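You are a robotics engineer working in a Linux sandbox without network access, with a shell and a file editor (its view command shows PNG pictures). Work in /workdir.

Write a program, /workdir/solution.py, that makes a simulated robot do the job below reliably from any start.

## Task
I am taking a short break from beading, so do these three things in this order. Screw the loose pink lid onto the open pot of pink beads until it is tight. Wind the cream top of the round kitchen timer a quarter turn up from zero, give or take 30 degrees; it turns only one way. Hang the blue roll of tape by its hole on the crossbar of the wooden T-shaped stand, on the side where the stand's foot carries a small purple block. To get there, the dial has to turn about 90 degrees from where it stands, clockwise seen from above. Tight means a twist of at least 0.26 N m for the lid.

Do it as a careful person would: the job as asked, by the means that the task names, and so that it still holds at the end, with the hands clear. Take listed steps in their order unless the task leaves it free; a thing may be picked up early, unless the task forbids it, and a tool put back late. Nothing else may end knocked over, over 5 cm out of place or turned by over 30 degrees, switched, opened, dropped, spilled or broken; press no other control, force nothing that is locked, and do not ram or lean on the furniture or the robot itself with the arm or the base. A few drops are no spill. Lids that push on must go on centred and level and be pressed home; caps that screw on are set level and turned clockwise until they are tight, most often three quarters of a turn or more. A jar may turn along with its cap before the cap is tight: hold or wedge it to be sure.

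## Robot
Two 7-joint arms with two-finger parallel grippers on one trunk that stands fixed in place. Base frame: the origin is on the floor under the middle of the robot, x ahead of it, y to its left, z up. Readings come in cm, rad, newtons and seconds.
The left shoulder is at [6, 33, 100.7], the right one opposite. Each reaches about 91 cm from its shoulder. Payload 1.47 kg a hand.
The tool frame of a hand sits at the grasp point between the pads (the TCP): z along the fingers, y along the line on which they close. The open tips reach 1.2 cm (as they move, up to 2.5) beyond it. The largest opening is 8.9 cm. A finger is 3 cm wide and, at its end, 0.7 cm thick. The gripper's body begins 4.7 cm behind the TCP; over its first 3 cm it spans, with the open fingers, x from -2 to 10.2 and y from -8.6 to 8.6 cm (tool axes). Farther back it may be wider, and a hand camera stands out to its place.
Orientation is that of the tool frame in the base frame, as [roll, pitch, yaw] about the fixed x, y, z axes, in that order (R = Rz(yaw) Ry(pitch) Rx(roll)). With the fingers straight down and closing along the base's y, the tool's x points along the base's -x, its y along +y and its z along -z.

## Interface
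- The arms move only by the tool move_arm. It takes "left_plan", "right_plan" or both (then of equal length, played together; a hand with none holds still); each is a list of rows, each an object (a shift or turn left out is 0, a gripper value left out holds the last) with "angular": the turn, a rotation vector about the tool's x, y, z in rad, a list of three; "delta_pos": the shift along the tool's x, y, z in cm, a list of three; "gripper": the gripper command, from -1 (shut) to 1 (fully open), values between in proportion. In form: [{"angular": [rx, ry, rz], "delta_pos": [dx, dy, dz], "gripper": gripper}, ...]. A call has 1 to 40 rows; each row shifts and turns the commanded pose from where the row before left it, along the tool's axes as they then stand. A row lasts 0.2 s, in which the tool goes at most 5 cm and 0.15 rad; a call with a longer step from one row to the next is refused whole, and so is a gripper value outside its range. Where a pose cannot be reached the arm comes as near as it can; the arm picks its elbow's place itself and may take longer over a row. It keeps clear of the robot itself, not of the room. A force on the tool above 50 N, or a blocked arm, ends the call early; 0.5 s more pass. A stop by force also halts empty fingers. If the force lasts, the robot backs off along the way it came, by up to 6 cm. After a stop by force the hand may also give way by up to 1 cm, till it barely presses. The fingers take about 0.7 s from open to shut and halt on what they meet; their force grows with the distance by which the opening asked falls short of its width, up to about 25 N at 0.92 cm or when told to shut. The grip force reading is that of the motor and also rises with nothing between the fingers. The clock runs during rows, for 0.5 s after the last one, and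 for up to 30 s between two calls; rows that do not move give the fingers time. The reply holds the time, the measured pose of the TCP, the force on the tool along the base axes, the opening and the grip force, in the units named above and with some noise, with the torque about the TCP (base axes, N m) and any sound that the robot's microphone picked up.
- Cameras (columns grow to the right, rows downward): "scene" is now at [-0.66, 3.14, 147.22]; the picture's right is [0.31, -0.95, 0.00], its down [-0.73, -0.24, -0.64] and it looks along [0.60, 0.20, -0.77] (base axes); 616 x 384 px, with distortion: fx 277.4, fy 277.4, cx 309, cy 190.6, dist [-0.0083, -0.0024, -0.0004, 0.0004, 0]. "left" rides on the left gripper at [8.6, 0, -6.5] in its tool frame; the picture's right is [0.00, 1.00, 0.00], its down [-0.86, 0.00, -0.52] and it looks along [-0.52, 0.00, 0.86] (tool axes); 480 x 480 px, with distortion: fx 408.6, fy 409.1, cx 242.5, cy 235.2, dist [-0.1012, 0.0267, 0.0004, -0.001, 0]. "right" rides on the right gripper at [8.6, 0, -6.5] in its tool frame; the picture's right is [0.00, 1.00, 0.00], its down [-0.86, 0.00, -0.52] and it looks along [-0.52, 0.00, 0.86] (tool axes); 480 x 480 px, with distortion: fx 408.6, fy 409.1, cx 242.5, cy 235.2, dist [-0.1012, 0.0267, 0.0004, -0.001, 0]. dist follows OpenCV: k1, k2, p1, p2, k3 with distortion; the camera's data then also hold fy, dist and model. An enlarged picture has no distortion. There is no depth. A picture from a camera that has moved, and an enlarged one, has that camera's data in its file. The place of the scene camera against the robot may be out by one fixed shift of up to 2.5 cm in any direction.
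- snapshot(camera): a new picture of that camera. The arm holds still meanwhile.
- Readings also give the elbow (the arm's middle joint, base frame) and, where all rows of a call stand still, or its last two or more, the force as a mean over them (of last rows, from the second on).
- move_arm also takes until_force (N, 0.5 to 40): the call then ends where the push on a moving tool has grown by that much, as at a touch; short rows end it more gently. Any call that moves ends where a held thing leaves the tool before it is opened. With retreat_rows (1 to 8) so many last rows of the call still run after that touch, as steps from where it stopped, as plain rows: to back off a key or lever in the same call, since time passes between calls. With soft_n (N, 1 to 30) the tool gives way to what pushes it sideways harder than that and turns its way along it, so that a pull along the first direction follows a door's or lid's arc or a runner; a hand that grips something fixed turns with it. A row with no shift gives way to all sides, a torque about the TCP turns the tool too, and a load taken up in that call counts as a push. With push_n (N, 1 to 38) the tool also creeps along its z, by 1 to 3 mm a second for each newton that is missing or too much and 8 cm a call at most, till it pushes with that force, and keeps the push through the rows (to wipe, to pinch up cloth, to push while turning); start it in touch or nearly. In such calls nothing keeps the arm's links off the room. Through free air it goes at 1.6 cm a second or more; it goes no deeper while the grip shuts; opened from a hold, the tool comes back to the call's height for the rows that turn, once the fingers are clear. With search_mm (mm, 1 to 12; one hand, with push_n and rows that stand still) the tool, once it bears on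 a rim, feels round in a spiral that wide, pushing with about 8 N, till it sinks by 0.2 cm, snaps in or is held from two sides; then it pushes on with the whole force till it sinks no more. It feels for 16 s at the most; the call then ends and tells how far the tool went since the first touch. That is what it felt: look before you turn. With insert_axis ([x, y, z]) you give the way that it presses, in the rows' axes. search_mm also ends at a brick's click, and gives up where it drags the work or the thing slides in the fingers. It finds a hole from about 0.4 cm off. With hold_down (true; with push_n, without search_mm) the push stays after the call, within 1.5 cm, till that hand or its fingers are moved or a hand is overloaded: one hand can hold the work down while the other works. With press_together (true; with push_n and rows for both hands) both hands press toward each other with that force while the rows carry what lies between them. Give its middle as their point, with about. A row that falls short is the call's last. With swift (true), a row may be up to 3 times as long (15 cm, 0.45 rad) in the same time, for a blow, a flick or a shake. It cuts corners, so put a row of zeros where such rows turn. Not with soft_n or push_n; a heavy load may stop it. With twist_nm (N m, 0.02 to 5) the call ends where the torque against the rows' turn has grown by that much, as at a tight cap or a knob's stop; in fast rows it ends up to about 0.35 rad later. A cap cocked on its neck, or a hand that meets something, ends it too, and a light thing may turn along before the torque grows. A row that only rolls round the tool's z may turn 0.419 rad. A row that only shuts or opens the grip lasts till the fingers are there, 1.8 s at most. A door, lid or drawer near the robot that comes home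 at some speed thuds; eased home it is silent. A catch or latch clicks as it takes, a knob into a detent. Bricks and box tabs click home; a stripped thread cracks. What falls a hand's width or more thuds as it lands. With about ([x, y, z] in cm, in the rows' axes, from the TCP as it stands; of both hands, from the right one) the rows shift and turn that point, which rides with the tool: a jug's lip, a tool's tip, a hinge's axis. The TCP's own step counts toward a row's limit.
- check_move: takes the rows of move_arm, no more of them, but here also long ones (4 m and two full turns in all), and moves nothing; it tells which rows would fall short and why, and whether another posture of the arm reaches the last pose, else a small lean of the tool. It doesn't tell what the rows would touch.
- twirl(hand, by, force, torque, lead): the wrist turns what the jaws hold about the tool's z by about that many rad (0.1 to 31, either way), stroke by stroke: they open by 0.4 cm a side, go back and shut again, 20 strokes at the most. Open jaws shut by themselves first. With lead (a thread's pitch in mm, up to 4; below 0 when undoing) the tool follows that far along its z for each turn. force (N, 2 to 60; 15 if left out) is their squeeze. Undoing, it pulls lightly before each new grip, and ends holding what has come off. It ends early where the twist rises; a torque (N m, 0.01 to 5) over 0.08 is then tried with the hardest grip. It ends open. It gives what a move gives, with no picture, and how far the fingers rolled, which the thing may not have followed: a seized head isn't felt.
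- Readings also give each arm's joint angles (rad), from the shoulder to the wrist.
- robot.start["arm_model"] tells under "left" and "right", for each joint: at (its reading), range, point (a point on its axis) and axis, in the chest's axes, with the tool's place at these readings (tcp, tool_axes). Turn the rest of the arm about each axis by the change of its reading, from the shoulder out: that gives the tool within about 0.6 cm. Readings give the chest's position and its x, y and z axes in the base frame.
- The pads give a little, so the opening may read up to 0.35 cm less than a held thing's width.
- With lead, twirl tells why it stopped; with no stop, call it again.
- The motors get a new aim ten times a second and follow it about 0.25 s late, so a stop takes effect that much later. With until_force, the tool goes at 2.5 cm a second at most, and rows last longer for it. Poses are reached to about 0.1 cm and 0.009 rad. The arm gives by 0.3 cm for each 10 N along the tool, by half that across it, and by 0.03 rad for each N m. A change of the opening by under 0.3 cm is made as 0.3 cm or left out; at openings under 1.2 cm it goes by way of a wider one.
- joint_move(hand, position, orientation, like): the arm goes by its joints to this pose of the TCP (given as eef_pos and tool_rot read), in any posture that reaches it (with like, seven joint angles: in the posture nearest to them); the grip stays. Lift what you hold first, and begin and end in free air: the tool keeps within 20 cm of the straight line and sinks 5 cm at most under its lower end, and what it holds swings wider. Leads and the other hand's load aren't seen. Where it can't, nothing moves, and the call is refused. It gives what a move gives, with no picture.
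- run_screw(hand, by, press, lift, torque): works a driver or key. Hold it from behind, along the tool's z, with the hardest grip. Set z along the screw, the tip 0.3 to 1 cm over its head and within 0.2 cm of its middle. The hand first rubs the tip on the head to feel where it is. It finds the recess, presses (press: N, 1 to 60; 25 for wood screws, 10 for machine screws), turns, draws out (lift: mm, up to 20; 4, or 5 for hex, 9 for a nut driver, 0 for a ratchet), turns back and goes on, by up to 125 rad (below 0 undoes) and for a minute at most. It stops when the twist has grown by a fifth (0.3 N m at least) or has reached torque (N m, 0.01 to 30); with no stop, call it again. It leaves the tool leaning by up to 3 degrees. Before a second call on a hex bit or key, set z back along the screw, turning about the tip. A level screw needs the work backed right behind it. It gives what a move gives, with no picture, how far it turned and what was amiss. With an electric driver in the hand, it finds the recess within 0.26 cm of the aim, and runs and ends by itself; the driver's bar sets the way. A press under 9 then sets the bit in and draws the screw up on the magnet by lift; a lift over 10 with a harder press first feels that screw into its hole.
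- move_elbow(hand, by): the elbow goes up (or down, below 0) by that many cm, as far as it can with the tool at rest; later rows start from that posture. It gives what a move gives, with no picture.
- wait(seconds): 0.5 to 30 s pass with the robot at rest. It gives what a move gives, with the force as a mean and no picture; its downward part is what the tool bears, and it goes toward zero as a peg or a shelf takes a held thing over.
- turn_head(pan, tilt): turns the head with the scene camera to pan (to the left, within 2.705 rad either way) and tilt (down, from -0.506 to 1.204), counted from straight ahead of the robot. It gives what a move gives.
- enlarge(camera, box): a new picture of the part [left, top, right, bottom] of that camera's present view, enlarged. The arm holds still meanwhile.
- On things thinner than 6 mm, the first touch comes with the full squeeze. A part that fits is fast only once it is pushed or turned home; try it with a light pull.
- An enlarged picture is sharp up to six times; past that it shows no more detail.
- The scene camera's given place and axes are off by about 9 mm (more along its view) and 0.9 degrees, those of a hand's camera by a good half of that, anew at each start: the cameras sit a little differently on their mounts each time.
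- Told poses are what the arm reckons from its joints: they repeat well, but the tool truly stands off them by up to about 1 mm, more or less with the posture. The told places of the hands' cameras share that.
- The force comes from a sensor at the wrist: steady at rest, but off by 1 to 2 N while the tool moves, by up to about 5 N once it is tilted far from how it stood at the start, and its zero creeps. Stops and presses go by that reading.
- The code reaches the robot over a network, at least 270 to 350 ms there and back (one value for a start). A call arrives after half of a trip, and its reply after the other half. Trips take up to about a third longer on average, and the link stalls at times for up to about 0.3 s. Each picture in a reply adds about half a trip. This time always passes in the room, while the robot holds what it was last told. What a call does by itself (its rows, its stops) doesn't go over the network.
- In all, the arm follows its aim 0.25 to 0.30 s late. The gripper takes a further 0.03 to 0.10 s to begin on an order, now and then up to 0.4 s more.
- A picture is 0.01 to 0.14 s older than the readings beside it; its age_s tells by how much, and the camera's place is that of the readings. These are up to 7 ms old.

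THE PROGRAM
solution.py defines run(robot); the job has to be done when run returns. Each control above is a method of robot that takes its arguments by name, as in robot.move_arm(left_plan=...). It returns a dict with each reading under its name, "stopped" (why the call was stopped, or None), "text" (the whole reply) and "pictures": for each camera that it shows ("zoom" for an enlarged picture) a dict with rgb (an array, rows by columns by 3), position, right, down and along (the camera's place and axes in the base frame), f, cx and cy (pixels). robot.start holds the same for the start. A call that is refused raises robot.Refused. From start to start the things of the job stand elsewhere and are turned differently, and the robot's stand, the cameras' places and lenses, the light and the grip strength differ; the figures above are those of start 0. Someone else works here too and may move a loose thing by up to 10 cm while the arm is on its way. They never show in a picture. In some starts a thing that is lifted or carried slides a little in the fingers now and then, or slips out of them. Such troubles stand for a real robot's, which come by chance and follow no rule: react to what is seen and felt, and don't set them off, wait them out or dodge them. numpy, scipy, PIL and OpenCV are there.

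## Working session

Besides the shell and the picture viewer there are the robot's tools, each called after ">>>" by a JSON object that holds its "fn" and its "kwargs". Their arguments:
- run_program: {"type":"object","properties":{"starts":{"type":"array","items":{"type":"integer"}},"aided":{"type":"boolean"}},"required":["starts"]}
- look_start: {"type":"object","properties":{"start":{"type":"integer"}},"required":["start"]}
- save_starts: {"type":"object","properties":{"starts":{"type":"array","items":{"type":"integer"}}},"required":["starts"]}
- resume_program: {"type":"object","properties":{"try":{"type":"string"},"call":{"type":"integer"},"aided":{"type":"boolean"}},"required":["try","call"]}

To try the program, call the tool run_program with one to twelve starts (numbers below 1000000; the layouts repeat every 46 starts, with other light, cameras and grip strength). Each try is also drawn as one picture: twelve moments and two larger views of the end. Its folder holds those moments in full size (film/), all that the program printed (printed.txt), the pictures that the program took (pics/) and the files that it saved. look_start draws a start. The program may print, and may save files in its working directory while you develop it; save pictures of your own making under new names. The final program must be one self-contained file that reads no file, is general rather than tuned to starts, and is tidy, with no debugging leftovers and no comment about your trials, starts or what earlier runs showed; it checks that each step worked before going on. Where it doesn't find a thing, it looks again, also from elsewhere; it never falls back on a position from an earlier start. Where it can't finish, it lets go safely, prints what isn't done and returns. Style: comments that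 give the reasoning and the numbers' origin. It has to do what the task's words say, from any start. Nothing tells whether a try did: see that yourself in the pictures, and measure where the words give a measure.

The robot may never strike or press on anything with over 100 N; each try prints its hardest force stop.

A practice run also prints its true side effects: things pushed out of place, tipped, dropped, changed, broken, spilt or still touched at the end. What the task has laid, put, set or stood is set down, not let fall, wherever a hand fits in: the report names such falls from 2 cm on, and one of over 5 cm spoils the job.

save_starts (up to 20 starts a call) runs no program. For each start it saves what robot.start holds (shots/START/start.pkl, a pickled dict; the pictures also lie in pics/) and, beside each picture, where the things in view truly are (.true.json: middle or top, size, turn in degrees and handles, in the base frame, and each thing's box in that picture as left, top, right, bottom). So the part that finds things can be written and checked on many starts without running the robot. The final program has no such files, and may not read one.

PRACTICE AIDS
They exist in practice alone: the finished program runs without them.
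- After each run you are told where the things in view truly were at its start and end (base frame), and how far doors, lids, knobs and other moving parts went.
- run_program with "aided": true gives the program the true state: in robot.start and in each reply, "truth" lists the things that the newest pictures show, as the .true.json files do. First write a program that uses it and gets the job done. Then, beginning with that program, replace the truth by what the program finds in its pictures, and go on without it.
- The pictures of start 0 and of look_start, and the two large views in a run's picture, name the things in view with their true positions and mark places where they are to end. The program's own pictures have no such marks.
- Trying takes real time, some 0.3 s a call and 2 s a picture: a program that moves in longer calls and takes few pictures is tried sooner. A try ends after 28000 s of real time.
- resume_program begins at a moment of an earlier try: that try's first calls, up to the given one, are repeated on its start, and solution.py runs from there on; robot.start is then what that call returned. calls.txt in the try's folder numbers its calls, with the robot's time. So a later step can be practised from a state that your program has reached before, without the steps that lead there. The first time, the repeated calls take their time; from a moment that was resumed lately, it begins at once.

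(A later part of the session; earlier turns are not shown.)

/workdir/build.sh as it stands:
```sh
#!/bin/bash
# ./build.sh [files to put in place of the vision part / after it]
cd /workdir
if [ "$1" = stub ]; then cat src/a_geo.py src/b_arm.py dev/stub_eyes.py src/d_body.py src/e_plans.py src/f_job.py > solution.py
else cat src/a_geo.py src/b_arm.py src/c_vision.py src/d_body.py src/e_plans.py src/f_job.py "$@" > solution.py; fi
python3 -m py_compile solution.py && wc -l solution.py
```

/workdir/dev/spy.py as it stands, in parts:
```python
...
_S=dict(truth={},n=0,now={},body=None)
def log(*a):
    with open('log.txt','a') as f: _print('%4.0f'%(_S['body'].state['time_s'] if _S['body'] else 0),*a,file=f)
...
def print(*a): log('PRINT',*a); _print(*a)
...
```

```bash
cd /workdir && cat src/e_plans.py
```

```text
# --------------------------------------------------------------------------- ways to do the steps

HEADINGS = np.arange(24) * 15 * DEG
LOOK_BACK = 9.0      # from this far before a grasp, the thing is in the middle of the picture


def choose(arm, routes, costs, room, balls, what):
    """The best of the routes: its index, and the posture in which to begin it."""
    penalty, start = rate(arm, routes, room, balls)
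    best = int(np.argmin(penalty + costs))
    if not np.isfinite(penalty + costs)[best]:
        raise Unfinished(f"found no way to {what}")
    return best, start[best]


def viewing(point, heading, lean, distance, right=0.0, up=0.0):
    """A tool pose from which the hand's camera sees point at that distance: in the middle of
    its picture, or right and up from there by so many focal lengths."""
    ray = vec(-0.52, 0, 0.86) + right * vec(0, 1, 0) + up * vec(0.86, 0, 0.52)
    camera = vec(8.6, 0, -6.5)
    return hand_pose(point, heading, lean) @ shift(-camera - np.multiply.outer(distance, ray))


def circling_route(point, heading, lean, near):
    """Views that differ in side, slant, distance and the place in the picture, so that each of
    the six ways in which the camera may sit wrongly shows in another way."""
    views = ((50, 0, 10, 0, 0), (25, -15, 2, 0.27, 0.2), (0, 5, 1, 0, -0.1),
             (-25, -15, 2, -0.27, 0.2), (-50, -15, 7, 0, 0))
    return route_of(*(viewing(point, heading + swing * DEG, lean + slant * DEG, near + more, *place)
                      for swing, slant, more, *place in views))


# The lid.  It runs down its thread in some 260 degrees.  One hand does the first 140, in which
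# the thread takes 0.035 N m and the table can hold the pot; two hands do the rest.
LID_GAP, POT_GAP = 7.0, 7.2      # openings with 1 cm to spare on either side
TURN_GAP = 6.3                   # less, to stay clear of the steadying hand's fingers
RUN_DOWN = 140 * DEG
STROKE = 60 * DEG
TIGHT = 0.38         # N m: the 0.26 asked for, with half as much again for the sensor's errors
LID_TIPS = 0.1       # the finger tips stay this far over the lid's lower edge


def lid_grasp(foot, heading, lean=0.0):
    return hand_pose(foot + LID_TIPS * UP, heading, lean, tip_reach(2 * LID_RADIUS))


def screwing_route(pot, heading):
    """Over the pot, down on it, round with the lid, and up again."""
    seat = pot + LID_LOOSE * UP
    turns = [lid_grasp(seat, heading - RUN_DOWN * k / 4) for k in range(5)]
    return route_of(ring_view(turns[0]), raised(turns[0], 2.0), *turns, raised(turns[-1], 6.0))


def lid_route(lid, pot, heading, swing, detour):
    """Pick the lid up, and on to the pot at the height of the look at its ring: straight, or
    by a detour toward the robot where the stand is in the way."""
    pick, screwing = lid_grasp(lid, heading), screwing_route(pot, heading + swing)
    lifted = raised(pick, screwing[:, 0, 2, 3] - pick[..., 2, 3])
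    midway = shift(vec(-detour, 0, 0)) @ between(lifted, screwing[:, 0], 0.5)
    return np.concatenate([route_of(backed(pick, LOOK_BACK), pick, lifted, midway), screwing], 1)


def ring_view(seated):
    """Beside the pot, from where the held lid hides none of its ring."""
    return seated @ shift(vec(-4.7, 0, -2.4))


def flipping_route(lid, heading):
    """Turn an upturned lid over in two quarter turns, between which it stands on its rim.

    The hand leans by 40 degrees to the camera's side, which is as low as the camera can go, and
    swings to 50 on the other.  It uses that corner of its pads which is lowest on the flat lid.
    """
    def at(height, lean, corner):
        pose = hand_pose(lid + height * UP, heading, lean * DEG, tip_reach(2 * LID_RADIUS) - 0.35)
        return pose @ shift(vec(-1.2 * corner, 0, 0))

    def quarter(start, end, corner):
        swing = [at(LID_RADIUS + 1.0, lean, corner) for lean in (40, -5, -50)]
        return at(start + 1.0, -5, 0), at(start, 40, corner), *swing, at(end, -50, corner)

    flat = LID_HEIGHT / 2
    turns = *quarter(flat, LID_RADIUS, 1), *quarter(LID_RADIUS, flat, -1)
    above = backed(lid_grasp(lid, heading), LOOK_BACK)
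    return route_of(above, *turns, backed(turns[-1], 5.0), above)


def holding_route(pot, heading):
    """The steadying hand comes in low, 22 degrees off level so that its body clears the table,
    and takes the pot under its shoulder with the finger tips, out of the other hand's way."""
    grasp = hand_pose(pot + 2.6 * UP, heading, -68 * DEG, 1.5)
    return route_of(raised(backed(grasp, LOOK_BACK), 3.0), backed(grasp, 6.0), grasp)


def tightening_route(pot, heading):
    """The turning hand leans 20 degrees away from the steadying one, and its stroke stays
    within 30 degrees of facing it, which keeps their knuckles apart."""
    seat = pot + (LID_TIGHT + 0.25) * UP
    first, middle, last = (lid_grasp(seat, heading + k * STROKE / 2, 20 * DEG) for k in (1, 0, -1))
    return route_of(backed(first, LOOK_BACK), first, middle, last, backed(last, LOOK_BACK))


def two_hand_penalties(arms, spots, room):
    """How well both hands can work on the pot at each of spots, [spot, heading]."""
    headings = np.arange(-135, 46, 15) * DEG
    pot, heading = spots[:, None], headings[None]
    penalty, _ = rate(arms["left"], holding_route(pot, heading), room, hand_balls(POT_GAP))
    turning = tightening_route(pot, heading)
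    fit = np.isfinite(penalty)
    if fit.any():
        penalty[fit] += rate(arms["right"], turning[fit], room, hand_balls(TURN_GAP))[0]
    return penalty.reshape(len(spots), -1), headings


def one_hand_penalties(route, arms, spots, room):
    routes = route(spots[:, None], HEADINGS[None, ::2])
    return rate(arms["right"], routes, room, hand_balls(LID_GAP))[0].reshape(len(spots), -1).min(1)


screwing_penalties = partial(one_hand_penalties, screwing_route)
flipping_penalties = partial(one_hand_penalties, flipping_route)


def workplace_penalties(arms, spots, room):
    """How well the whole closing can be done at each of spots."""
    penalty = two_hand_penalties(arms, spots, room)[0].min(1)
    fit = np.isfinite(penalty)
    if fit.any():
        penalty[fit] += screwing_penalties(arms, spots[fit], room)
    return penalty


# For moving the pot or the lid: its width, and how high over its foot the finger tips take it.
GRIPS = {"pot": (2 * POT_RADIUS, 2.2), "lid": (2 * LID_RADIUS, LID_TIPS)}


def moving_route(name, source, target, heading, lean):
    """The thing goes upright and 1.5 cm over the table, so that a slip would not spill it."""
    width, tips = GRIPS[name]
    tips = np.maximum(tips, 0.1 + FINGER_WIDTH / 2 * np.abs(np.sin(lean)))
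    take, leave = (hand_pose(foot + vec(0, 0, tips), heading, lean, tip_reach(width))
                   for foot in (source, target))
    return route_of(backed(take, LOOK_BACK), take, raised(take, 1.5), raised(leave, 1.5), leave,
                    backed(leave, LOOK_BACK))


def track(source, targets):
    return np.linspace(*np.broadcast_arrays(source, targets), 30, axis=-2)


def clear(distances, radius, ends):
    """Whether a thing has 1 cm to spare all along a track, or as much as at those of its ends."""
    return distances.min(-1) > np.minimum(distances[..., ends].min(-1) - 0.5, radius + 1.0)


def free_way(source, targets, room):
    line = track(source, targets)
    return (clear(room.table.to_clutter(line), POT_RADIUS, [0, -1])
            & clear(room.to_things(line + 1.5 * UP), POT_RADIUS, [0, -1]))


# The timer.  Its scale has 60 minutes, so it runs back by 0.1 degree a second.  It is wound a
# little past the quarter, to stand near it when the tape hangs.
RUN_BACK = 0.1 * DEG
WIND, WOUND = 102 * DEG, 96 * DEG        # aimed at, and near enough to that
TIMER_GAP = 8.5
# Far out, the arm reaches it only with the hand leaning back, and in a narrow range of headings.
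WINDING_WAYS = options(np.arange(0, 360, 7.5) * DEG, np.arange(-72, 25, 12) * DEG)
WINDING_COSTS = 4 * np.abs(WINDING_WAYS[1])


def winding_route(timer, angle):
    """The pads hold the top 1.4 cm behind their tips.  The base must not be gripped, so the tips
    stay 0.9 cm over it, and their lower corners, where the hand leans, half of that."""
    heading, lean = WINDING_WAYS
    tips = TIMER_BASE + np.maximum(0.9, 0.45 + FINGER_WIDTH / 2 * np.abs(np.sin(lean)))
    held, reach = timer + vec(0, 0, tips + 1.4 * np.cos(lean)), tip_reach(2 * TIMER_RADIUS) - 1.4
    turns = [hand_pose(held, heading - angle * k / 4, lean, reach) for k in range(5)]
    return route_of(backed(turns[0], LOOK_BACK), *turns)


def plan_winding(arms, timer, angle, room):
    """The better placed arm, and the stroke in which it can turn the top: all of the angle at
    once if there is room, else a part.  A further stroke costs as much as 1.2 cm less room."""
    least, plan = np.inf, None
    for strokes, side in itertools.product((1, 2, 3, 4, 6, 8), arms):
        if 1.5 * strokes < least:
            routes = winding_route(timer, angle / strokes)
            penalty, _ = rate(arms[side], routes, room, hand_balls(TIMER_GAP))
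            cost = (penalty + WINDING_COSTS).min() + 1.5 * strokes
            if cost < least:
                least, plan = cost, (side, angle / strokes)
    if plan is None:
        raise Unfinished("found no way to work on the timer")
    return plan


# The tape.
HANG_AT = 5.5        # from the post: leaves 1.75 cm of bar beyond the tape and room for the hand
PICK_GAP, WALL_GAP, RELEASE_GAP = 5.6, 2.2, 3.5      # openings: round its wall, on it, leaving it
LOW_CARRY = 2.5      # a roll held by its wall can tip by only 15 degrees in a fall from here
TAPE_BALLS = np.c_[np.r_[ring(4.7, 0.7, 16), ring(4.7, 1.8, 16)], np.full(32, 0.95)]


def wall_grasp(side, lean):
    """The tool's pose in the tape's frame when it holds the wall on the tape's x axis.

    One finger goes into the hole, where its two edges meet the wall along a chord.  A leaning
    finger makes a longer chord, and its lowest corner stays 0.4 cm over the table.
    """
    sin, cos = abs(math.sin(lean)), math.cos(lean)
    tip_height = 0.4 + FINGER_WIDTH / 2 * sin
    ahead = FINGER_WIDTH / 2 * cos
    behind = FINGER_WIDTH / 2 / cos + (TAPE_WIDTH - tip_height) * sin / cos
    inner = math.sqrt(TAPE_HOLE ** 2 - ((ahead + behind) / 2) ** 2)
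    along = -side * np.sign(lean) * (behind - ahead) / 2
    tip = vec((inner + TAPE_RADIUS) / 2, along, tip_height)
    return hand_pose(tip, side * math.pi / 2, lean, tip_reach(WALL_GAP))


def face_grasp(side):
    """The same for a roll that stands on its rim: from outside, by its two faces."""
    tip = vec(TAPE_HOLE - 0.2, 0, TAPE_WIDTH / 2)
    return (shift(tip) @ turn(vec(side * math.pi / 2, 0, 0))
            @ hand_pose(vec(0, 0, 0), 0, math.pi / 2, tip_reach(TAPE_WIDTH)))


def tape_grasps(tape):
    """The grasps that suit the tape as it lies, each with its cost."""
    if tape[2, 2] < math.cos(50 * DEG):
        return [(face_grasp(side), 0.0) for side in (1, -1)]
    return [(wall_grasp(side, lean), abs(lean))
            for side in (1, -1) for lean in (-22 * DEG, 22 * DEG, -38 * DEG)]


def with_tape(grasp):
    held = np.c_[carry(inverse(grasp), TAPE_BALLS[:, :3]), TAPE_BALLS[:, 3]]
    return np.r_[hand_balls(WALL_GAP), held]


def hanging_ways(clocks):
    """Ways to present the tape to the bar, as turns in the stand's frame, and their costs.

    The hand may be on either face of the tape and anywhere round it.  As the hole is six
    times as wide as the bar, the tape may also be askew, which gives the arm more reach.
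    """
    askew = [(0.0, 0.0)] + [(a * DEG, b * 45 * DEG) for a in (14, 27) for b in range(8)]
    face, clock, askew = options((1, -1), clocks, askew)
    amount, way = askew.T
    ways = (turn(vec(0, amount * np.cos(way), amount * np.sin(way)))
            @ turn(vec(0, face * math.pi / 2, 0)) @ turn(vec(0, 0, clock)))
    return ways, (amount / (16 * DEG)) ** 2


def hanging_route(stand, ways, grasp):
    """Before the bar's end, threaded on, lowered onto the bar, fingers drawn out, and away.

    The bar goes through the hole 0.6 cm off its middle, away from the finger that is in it.
    The tape will swing to under the top of its hole, so one that leans outward goes farther in.
    """
    normal = ways[..., :3, 2]
    pitch = np.abs(normal[..., 2])
    sag = TAPE_HOLE * np.sqrt(1 - pitch ** 2) - TAPE_WIDTH / 2 * pitch - BAR_RADIUS
    depth = HANG_AT + 0.8 * np.minimum(TAPE_HOLE * normal[..., 0] * normal[..., 2], 0)

    def at(distance, drop, aside):
        middle = shift(vec(distance, 0, BAR_HEIGHT - drop))
        return stand @ middle @ ways @ shift(vec(aside, 0, -TAPE_WIDTH / 2)) @ grasp

    skew = TAPE_RADIUS * length(normal[..., 1:])
    lowered = at(depth, sag, 0)
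    way_out = ways[..., :3, np.argmin(grasp[:3, 2])]      # the tape's axis nearest the fingers'
    drawn = shift(3.2 * way_out @ stand[:3, :3].T) @ lowered
    return route_of(at(BAR_REACH + 3.0 + skew, 0, 0.6), at(depth, 0, 0.6), lowered, drawn,
                    backed(drawn, 6.0))


def hanging_penalties(arm, q, routes, room, grasp):
    """Play the hanging routes from the postures q: the tape held, then the hand open."""
    threading, q = play(arm, q, routes[:, :2], room, with_tape(grasp))
    return threading + play(arm, q, routes[:, 1:], room, hand_balls(RELEASE_GAP))[0]


def final_hanging(arm, q, grasp, room):
    """The hanging route for an arm that holds the tape near the bar's end, in posture q: the
    nearest one, which is the planned one unless something has shifted, or else the best of many."""
    ways, costs = hanging_ways(HEADINGS)
    routes = hanging_route(room.things["stand"], ways, grasp)
    leads = route_of(arm.pose(q[None])[0], routes[:, 0])
    for count in (1, 100):
        near = np.argsort(duration(leads))[:count]
        leading, q_before = play(arm, np.tile(q, (count, 1)), leads[near], room, with_tape(grasp))
        total = (leading + hanging_penalties(arm, q_before, routes[near], room, grasp)
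                 + costs[near] + 2 * duration(leads[near]))
        if np.isfinite(total.min()):
            return routes[near[np.argmin(total)]]
    raise Unfinished("found no way to thread the tape as it is held")


def laid_flat(tape, height):
    tilt = np.arccos(np.minimum(tape[..., 2, 2], 1))
    flat = turn(unit(np.cross(tape[..., :3, 2], UP)) * tilt[..., None]) @ tape
    flat[..., :3, 3] = origin(tape) * (1, 1, 0) + (TABLE + height) * UP
    return flat


def tape_routes(before, lying, room):
    """Ways for the tape from the bar's end back to where it lies, as its frames, with costs.

    A roll that drops from a height can land on its rim and run off the table.  So it should
    cross the table flat and low and rise beside the bar; each cm up high costs 0.15.  Where
    there is no room for that it goes straight, round the stand or over it.
    """
    stand, place = room.things["stand"], origin(lying[0])
    for part, out in ((0, 2), (0, 7), (0.4, 3), (0.7, 0)):
        spot = shift(out * stand[:3, 0]) @ laid_flat(between(before, lying, part), LOW_CARRY)
        line = np.concatenate([track(place, origin(spot)), track(origin(spot), origin(before))], 1)
        high = length((origin(before) - origin(spot))[:, :2])
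        yield (route_of(before, spot, raised(lying, LOW_CARRY)),
               np.where(clear(room.table.to_clutter(line), TAPE_RADIUS, [0]), 0.15 * high, np.inf))
    lifted, top = raised(lying, 8.0), TABLE + POST_HEIGHT + 8.0
    around = shift(10 * unit((origin(between(before, lifted, 0.5)) - origin(stand)) * (1, 1, 0)))
    for via in ([between(before, lifted, 0.5)],
                [around @ between(before, lifted, part) for part in (0.35, 0.8)],
                [raised(T, top - T[..., 2, 3]) for T in (before, lifted)]):
        route = route_of(before, *via, lifted)
        yield route, 0.15 * length(np.diff(origin(route), axis=1)).sum(-1)


def duration(routes):
    """Seconds that routes take at the rows' top speed."""
    steps = inverse(routes[:, :-1]) @ routes[:, 1:]
    return np.maximum(length(origin(steps)) / 20, length(rotvec_of(steps)) / 0.7).sum(-1)


@dataclass
class TapePlan:
    """How the left hand takes the tape, in one grasp, from the table to the bar."""
    posture: np.ndarray      # at the look before the pick
    pick: np.ndarray         # the tool's pose at the pick, in the frame of the lying tape
    grasp: np.ndarray        # the same, counted from the gripped place on the wall
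    carry: np.ndarray        # waypoints from the lifted tape to the bar's end
    way: np.ndarray          # one of hanging_ways

    def carrying(self, tape):
        pick = tape @ self.pick
        return [raised(pick, self.carry[0, 2, 3] - pick[2, 3]), *self.carry[1:]]

    def works(self, arm, q, tape, room):
        """Whether the arm can go through with it from the posture q."""
        pick, carrying = tape @ self.pick, self.carrying(tape)
        picking = route_of(arm.pose(q[None])[0], backed(pick, 6.0), pick, carrying[0])
        first, q = play(arm, q[None], picking, room, hand_balls(PICK_GAP))
        second, q = play(arm, q, route_of(*carrying), room, with_tape(self.grasp))
        hanging = hanging_route(room.things["stand"], self.way, self.grasp)
        return np.isfinite(first + second + hanging_penalties(arm, q, hanging, room, self.grasp))[0]


def plan_tape(arm, tape, room):
    """Search in steps of 30 degrees round the tape, and if need be between them."""
    plan = (best_tape_plan(arm, tape, room, HEADINGS[::2])
            or best_tape_plan(arm, tape, room, HEADINGS[1::2]))
    if plan is None:
        raise Unfinished("found no way to bring the tape to the bar")
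    return plan


def best_tape_plan(arm, tape, room, angles):
    """Find the hanging first, as it has the least room, and then work back to the pick."""
    (ways, way_costs), least, plan = hanging_ways(angles), np.inf, None
    for grasp, grasp_cost in tape_grasps(tape):
        routes = hanging_route(room.things["stand"], ways, grasp)
        q, which = postures(arm, routes[:, 0])
        if not len(q):
            continue
        hanging = hanging_penalties(arm, q, routes[which], room, grasp) + way_costs[which]
        index, place = options(np.argsort(hanging)[:8], angles)
        before, lying = routes[which[index], 0] @ inverse(grasp), tape @ turn(vec(0, 0, place))
        for frames, risk in tape_routes(before, lying, room):
            costs = grasp_cost + hanging[index] + risk + 0.5 * duration(frames @ grasp)
            hopeful = np.flatnonzero(costs < least)
            if not len(hopeful):
                continue
            start, back, pick = index[hopeful], frames[hopeful] @ grasp, lying[hopeful] @ grasp
            carrying, q_lifted = play(arm, q[start], back, room, with_tape(grasp))
            picking, q_look = play(arm, q_lifted, route_of(back[:, -1], pick, backed(pick, 12.0)),
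                                   room, hand_balls(PICK_GAP))
            costs = costs[hopeful] + carrying + picking
            for i in np.argsort(costs)[:3]:
                found = TapePlan(q_look[i], inverse(tape) @ pick[i], grasp, back[i, ::-1],
                                 ways[which[start[i]]])
                if costs[i] < least and found.works(arm, found.posture, tape, room):
                    least, plan = costs[i], found
    return plan
```

```bash
cd /workdir && cat > dev/yaw.py <<'EOF'

_take0=_take
def _take(rep):
    _take0(rep)
    t=_S['now'].get('pink bead pot')
    if t and t.get('yaw')!=_S.get('py'):
        _S['py']=t.get('yaw'); log('POTYAW call',_S['n'],t.get('yaw'),t['centre'])
EOF
./build.sh dev/spy.py dev/yaw.py
```

```text
2152 solution.py
```

>>> {"fn": "run_program", "kwargs": {"starts": [351], "aided": true}}

```text
start 351: the program ran to its end; ended at 393 s after 225 calls; force stops 0; side effects: none; picture: runs/045_start351/film.png
truly, at the start (base frame, cm): pink bead pot middle [51.7, -3.4, 78.0], turned 87.0 degrees; dial middle [50.8, 5.1, 79.8], turned to 0.0 degrees (shut 0.0, open 355.0); masking tape middle [55.9, 33.0, 76.2], turned -71.0 degrees; stand's bar top [59.9, 11.5, 92.8], turned -176.0 degrees; lid middle [58.0, -20.0, 75.6], turned -90.0 degrees; kitchen timer middle [50.8, 5.1, 76.7], turned 113.0 degrees; bracelet stand middle [64.9, 11.9, 85.1], turned -176.0 degrees; loom base middle [62.2, 10.0, 76.8], turned -176.0 degrees; loose blue loom band middle [74.4, -12.2, 75.1]; loose blue loom band middle [74.9, -16.0, 75.1]
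truly, at the end (base frame, cm): pink bead pot middle [51.6, -4.1, 78.0], turned 69.0 degrees; dial middle [50.6, 4.8, 79.8], turned to 85.0 degrees (shut 0.0, open 355.0); masking tape middle [59.5, 11.5, 89.0], turned -69.0 degrees; stand's bar top [59.9, 11.5, 92.8], turned -176.0 degrees
truly, parts that move: dial turns from 0 (shut) to 355 (open) degrees: 0 at the start, 0 to 93.6 on the way, 85 at the end; tool drawer slides from 0 (shut) to 280 (open) mm: 0 at the start, 0 to 0 on the way, 0 at the end; band drawer slides from 0 (shut) to 280 (open) mm: 0 at the start, 0 to 0 on the way, 0 at the end
The lid is tight: it bore 0.42 N m.
All is done.
```

```bash
cd /workdir && ./build.sh && md5sum solution.py && grep -v "  see\|purple" runs/045_start351/log.txt | head -70
```

```text
2061 solution.py
d67471d699b7b8e06bea61c91ef6fcea  solution.py
   7 == clear the view True {} None
  14 POTYAW call 8 87.0 [51.7, -3.4, 78.0]
  37 calib right [0.14 0.22 0.  ] [-0.03 -0.79  0.49] [0.33 0.11 0.37]
  59 calib left [ 0.01 -0.01  0.  ] [-0.16 -0.52  0.38] [-0.13  0.08  0.17]
  61 align [ 0.78 -0.03  1.26] [ 0.17  0.13 -0.26]
  61 == find the things True {'pink bead pot': 87.0, 'kitchen timer': 113.0} 0.0
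  92 grasp right pot 5.16 21.2
  96   stop move_arm stopped in row 7 (right hand): the force on the tool changed by as muc {'until_force': 3}
  96   at right [ 55.05 -11.05  80.11] {'until_force': 3}
  99 POTYAW call 73 86.0 [55.0, -11.4, 78.0]
  99 POT MOVED [ 55. -11.  75.] home [51.82 -3.13 75.  ]
 123 grasp right lid 4.92 21.2
 125 held 85 lid 0.95 slid [ 0.14  0.02 -0.06] tipped 0.2 err [ 0.14  0.26 -0.07] tilt 0.4 true 0
 131   stop move_arm stopped in row 8 (right hand): the force on the tool changed by as muc {'until_force': 3}
 131   at right [ 55.14 -11.16  82.86] {'until_force': 3}
 136   at right [ 55.55 -10.97  82.71] {'push_n': 14}
 140 POTYAW call 92 71.0 [55.5, -10.9, 78.0]
 140 lid on; pot yaw 71.0
 163 grasp left pot 5.16 22.2
 178 grasp right lid 4.92 21.8
 189 stroke [-0.04, 0.03, 0.03, 0.03, 0.02, 0.03, 0.05] [ 0.  -0.3  0.4]
 196 grasp right lid 4.88 22.1
 208 stroke [-0.02, 0.03, 0.04, 0.04, 0.05, 0.05, 0.14] [ 0.1 -0.2  0.9]
 214 grasp right lid 4.88 22.3
 222 stroke [-0.02, 0.29, 0.19, 0.2, 0.34, 0.4] [-0.3 -0.3  0.1]
 224 POTYAW call 137 60.0 [55.3, -10.8, 78.0]
 233 PRINT The lid is tight: it bore 0.42 N m.
 233 == screw the lid tight True {'pink bead pot': 60.0, 'kitchen timer': 113.0} 0.0
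 259 grasp right pot 5.0 22.0
 262   stop move_arm stopped in row 3 (right hand): the force on the tool changed by as muc {'until_force': 3}
 262   at right [51.81 -3.2  81.  ] {'until_force': 3}
 265 POTYAW call 160 69.0 [51.6, -4.1, 78.0]
 265 POT MOVED [51.82 -3.13 75.  ] home [51.82 -3.13 75.  ]
 265 == put the pot back True {'pink bead pot': 69.0, 'kitchen timer': 113.0} 0.0
 293 grasp left timer 6.2 21.9
 303 dial forces [0.5, 2.9, 8.8, 6.9, 10.8, 9.8, 3.1, 0.4]
 303 wound left 50 stroke 51 lean 12 [ 0.55  0.42  0.09  1.96 -0.34  0.82 -1.2 ]
 307 grasp left timer 6.2 22.3
 316 dial forces [0.1, 0.1, 5.9, 10.5, 9.6, 7.6, 1.9, 0.3]
 316 wound left 100 stroke 51 lean 12 [ 0.52  0.42  0.12  1.96 -0.34  0.83 -1.2 ]
 321 == wind the timer True {'pink bead pot': 69.0, 'kitchen timer': 104.0} 92.3
 328 hangs 195 False 0.00 [  7.35 -21.64   1.2 ]
 341 tape plan [[56.0, 33.0, 83.0], [48.0, 36.0, 85.0], [47.0, 26.0, 89.0], [53.0, 11.0, 92.0]]
 364 grasp left tape 2.12 22.3
 370 held 213 tape 0.63 slid [-0.08  0.09 -0.16] tipped 0.2 err [-0.12  0.04 -0.15] tilt 89.9 true 90
 380   stop move_arm stopped in row 7 (left hand): the force on the tool changed by as much {'until_force': 2.5}
 380   at left [58.82  6.58 87.37] {'until_force': 2.5}
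 392 hangs 225 True 0.75 [ 5.34 -0.13 14.  ]
 392 == hang up the tape True {'pink bead pot': 69.0, 'kitchen timer': 104.0} 85.1
 392 == clear the hands True {'pink bead pot': 69.0, 'kitchen timer': 104.0} 85.1
 392 PRINT All is done.
```

```bash
cd /workdir && for d in runs/0[2-4]*; do [ -f $d/log.txt ] || continue; python3 - "$d" <<'EOF'
import sys,re
d=sys.argv[1]
t=open(d+'/log.txt').read()
def g(p):
    m=re.findall(p,t); return float(m[-1]) if m else None
a=g(r"== find the things True \{[^}]*'pink bead pot': ([-\d.]+)")
b=g(r"lid on; pot yaw ([-\d.]+)")
c=g(r"== screw the lid tight True \{[^}]*'pink bead pot': ([-\d.]+)")
e=g(r"== clear the hands \w+ \{[^}]*'pink bead pot': ([-\d.]+)")
k=g(r"== clear the hands \w+ \{[^}]*'kitchen timer': ([-\d.]+)")
k0=g(r"== find the things True \{[^}]*'kitchen timer': ([-\d.]+)")
w=lambda x,y: None if x is None or y is None else round((x-y+180)%360-180)
if a is not None: print(d, 'run-down',w(b,a),'tighten',w(c,b),'return',w(e,c),'TOTAL',w(e,a),'timer',w(k,k0), 'moved' if 'POT MOVED' in t else '')
EOF
done
```

```text
runs/023_start7 run-down -103 tighten 1 return 0 TOTAL -102 timer -3 
runs/024_start0 run-down -13 tighten 0 return 0 TOTAL -13 timer 0 
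runs/024_start1 run-down -20 tighten 1 return 0 TOTAL -19 timer -7 moved
runs/024_start2 run-down None tighten None return None TOTAL 0 timer 0 
runs/024_start3 run-down -17 tighten 0 return -1 TOTAL -18 timer -4 moved
runs/025_start10 run-down -18 tighten 1 return 0 TOTAL -17 timer -4 
runs/025_start11 run-down -16 tighten -1 return 1 TOTAL -16 timer -8 moved
runs/025_start12 run-down -9 tighten -3 return 0 TOTAL -12 timer 0 
runs/025_start13 run-down -23 tighten 1 return 0 TOTAL -22 timer 0 moved
runs/025_start14 run-down -16 tighten -2 return 0 TOTAL -18 timer -1 
runs/025_start15 run-down -14 tighten 0 return 0 TOTAL -14 timer -6 
runs/025_start2 run-down -20 tighten 1 return 0 TOTAL -19 timer 0 moved
runs/025_start4 run-down -24 tighten 0 return -1 TOTAL -25 timer 5 moved
runs/025_start6 run-down -16 tighten 1 return 0 TOTAL -15 timer -13 moved
runs/025_start9 run-down -11 tighten 0 return 0 TOTAL -11 timer -2 moved
runs/026_start107 run-down -13 tighten -1 return 0 TOTAL -14 timer -3 
runs/026_start16 run-down -17 tighten -3 return 0 TOTAL -20 timer -2 
runs/026_start17 run-down -23 tighten -1 return 0 TOTAL -24 timer 0 
runs/026_start18 run-down -24 tighten -3 return 0 TOTAL -27 timer -6 moved
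runs/026_start19 run-down -21 tighten -2 return 0 TOTAL -23 timer 0 moved
runs/026_start5 run-down -13 tighten -9 return 0 TOTAL -22 timer 0 
runs/026_start61 run-down -12 tighten -1 return 0 TOTAL -13 timer 2 
runs/026_start8 run-down -21 tighten 0 return 0 TOTAL -21 timer 0 
runs/028_start20 run-down -7 tighten 0 return 0 TOTAL -7 timer -3 moved
runs/028_start21 run-down -15 tighten -1 return 0 TOTAL -16 timer -3 moved
runs/028_start22 run-down -7 tighten 0 return -1 TOTAL -8 timer -5 moved
runs/028_start23 run-down -10 tighten -1 return 1 TOTAL -10 timer 2 moved
runs/028_start24 run-down -20 tighten -5 return 0 TOTAL -25 timer 0 moved
runs/028_start25 run-down -4 tighten 0 return 0 TOTAL -4 timer -6 
runs/028_start26 run-down -23 tighten 2 return 2 TOTAL -19 timer 1 moved
runs/028_start27 run-down -21 tighten 2 return -1 TOTAL -20 timer -7 moved
runs/028_start28 run-down -16 tighten -11 return 0 TOTAL -27 timer 0 
runs/028_start29 run-down -13 tighten -12 return -2 TOTAL -27 timer -4 moved
runs/028_start30 run-down -3 tighten 0 return -1 TOTAL -4 timer -1 moved
runs/028_start31 run-down -6 tighten 0 return 1 TOTAL -5 timer -9 moved
runs/029_start15 run-down -6 tighten 0 return 0 TOTAL -6 timer -2 
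runs/029_start20 run-down -7 tighten 0 return 0 TOTAL -7 timer -7 moved
runs/029_start29 run-down -5 tighten 1 return 0 TOTAL -4 timer -5 moved
runs/029_start32 run-down -135 tighten 1 return -1 TOTAL -135 timer -2 moved
runs/029_start33 run-down -7 tighten 1 return 0 TOTAL -6 timer 0 
runs/029_start49 run-down None tighten None return -9 TOTAL -14 timer -3 moved
runs/029_start53 run-down -14 tighten 0 return 0 TOTAL -14 timer -4 
runs/029_start58 run-down -7 tighten -5 return 0 TOTAL -12 timer 0 
runs/029_start59 run-down -5 tighten 0 return 1 TOTAL -4 timer 0 moved
runs/029_start60 run-down -3 tighten -1 return 0 TOTAL -4 timer 0 
runs/034_start139 run-down -6 tighten -1 return 1 TOTAL -6 timer -6 moved
runs/034_start142 run-down -4 tighten -6 return 1 TOTAL -9 timer -3 moved
runs/034_start146 run-down -31 tighten -3 return 0 TOTAL -34 timer -5 
runs/034_start149 run-down -12 tighten 1 return -1 TOTAL -12 timer -3 moved
runs/034_start153 run-down -13 tighten 0 return 0 TOTAL -13 timer -5 
runs/034_start157 run-down -5 tighten 0 return -1 TOTAL -6 timer 0 moved
runs/034_start161 run-down -18 tighten -5 return 0 TOTAL -23 timer 2 moved
runs/034_start164 run-down -10 tighten -4 return 0 TOTAL -14 timer -2 moved
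runs/034_start169 run-down -9 tighten 0 return -1 TOTAL -10 timer -5 moved
runs/034_start66 run-down -12 tighten 0 return 4 TOTAL -8 timer -14 moved
runs/034_start75 run-down -8 tighten 1 return -1 TOTAL -8 timer -6 moved
runs/034_start78 run-down -13 tighten 2 return 0 TOTAL -11 timer -6 moved
runs/035_start100 run-down -4 tighten -1 return 0 TOTAL -5 timer -9 
runs/035_start105 run-down -7 tighten 1 return 0 TOTAL -6 timer 0 moved
runs/035_start120 run-down -9 tighten 2 return 0 TOTAL -7 timer 0 
runs/035_start122 run-down -24 tighten 2 return 2 TOTAL -20 timer -5 moved
runs/035_start146 run-down -19 tighten 1 return 0 TOTAL -18 timer 0 
runs/035_start66 run-down -11 tighten 0 return 1 TOTAL -10 timer -11 moved
runs/040_start36 run-down -11 tighten -6 return 0 TOTAL -17 timer 0 
runs/040_start39 run-down -6 tighten -8 return 1 TOTAL -13 timer 2 moved
runs/040_start42 run-down -12 tighten -2 return 0 TOTAL -14 timer 0 moved
runs/043_start34 run-down -2 tighten -13 return 0 TOTAL -15 timer 0 moved
runs/043_start36 run-down -13 tighten -4 return 0 TOTAL -17 timer -3 
runs/043_start39 run-down -10 tighten 0 return 0 TOTAL -10 timer -4 moved
runs/043_start42 run-down -15 tighten -2 return 8 TOTAL -9 timer -4 moved
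runs/045_start351 run-down -16 tighten -11 return 9 TOTAL -18 timer -9 moved
```

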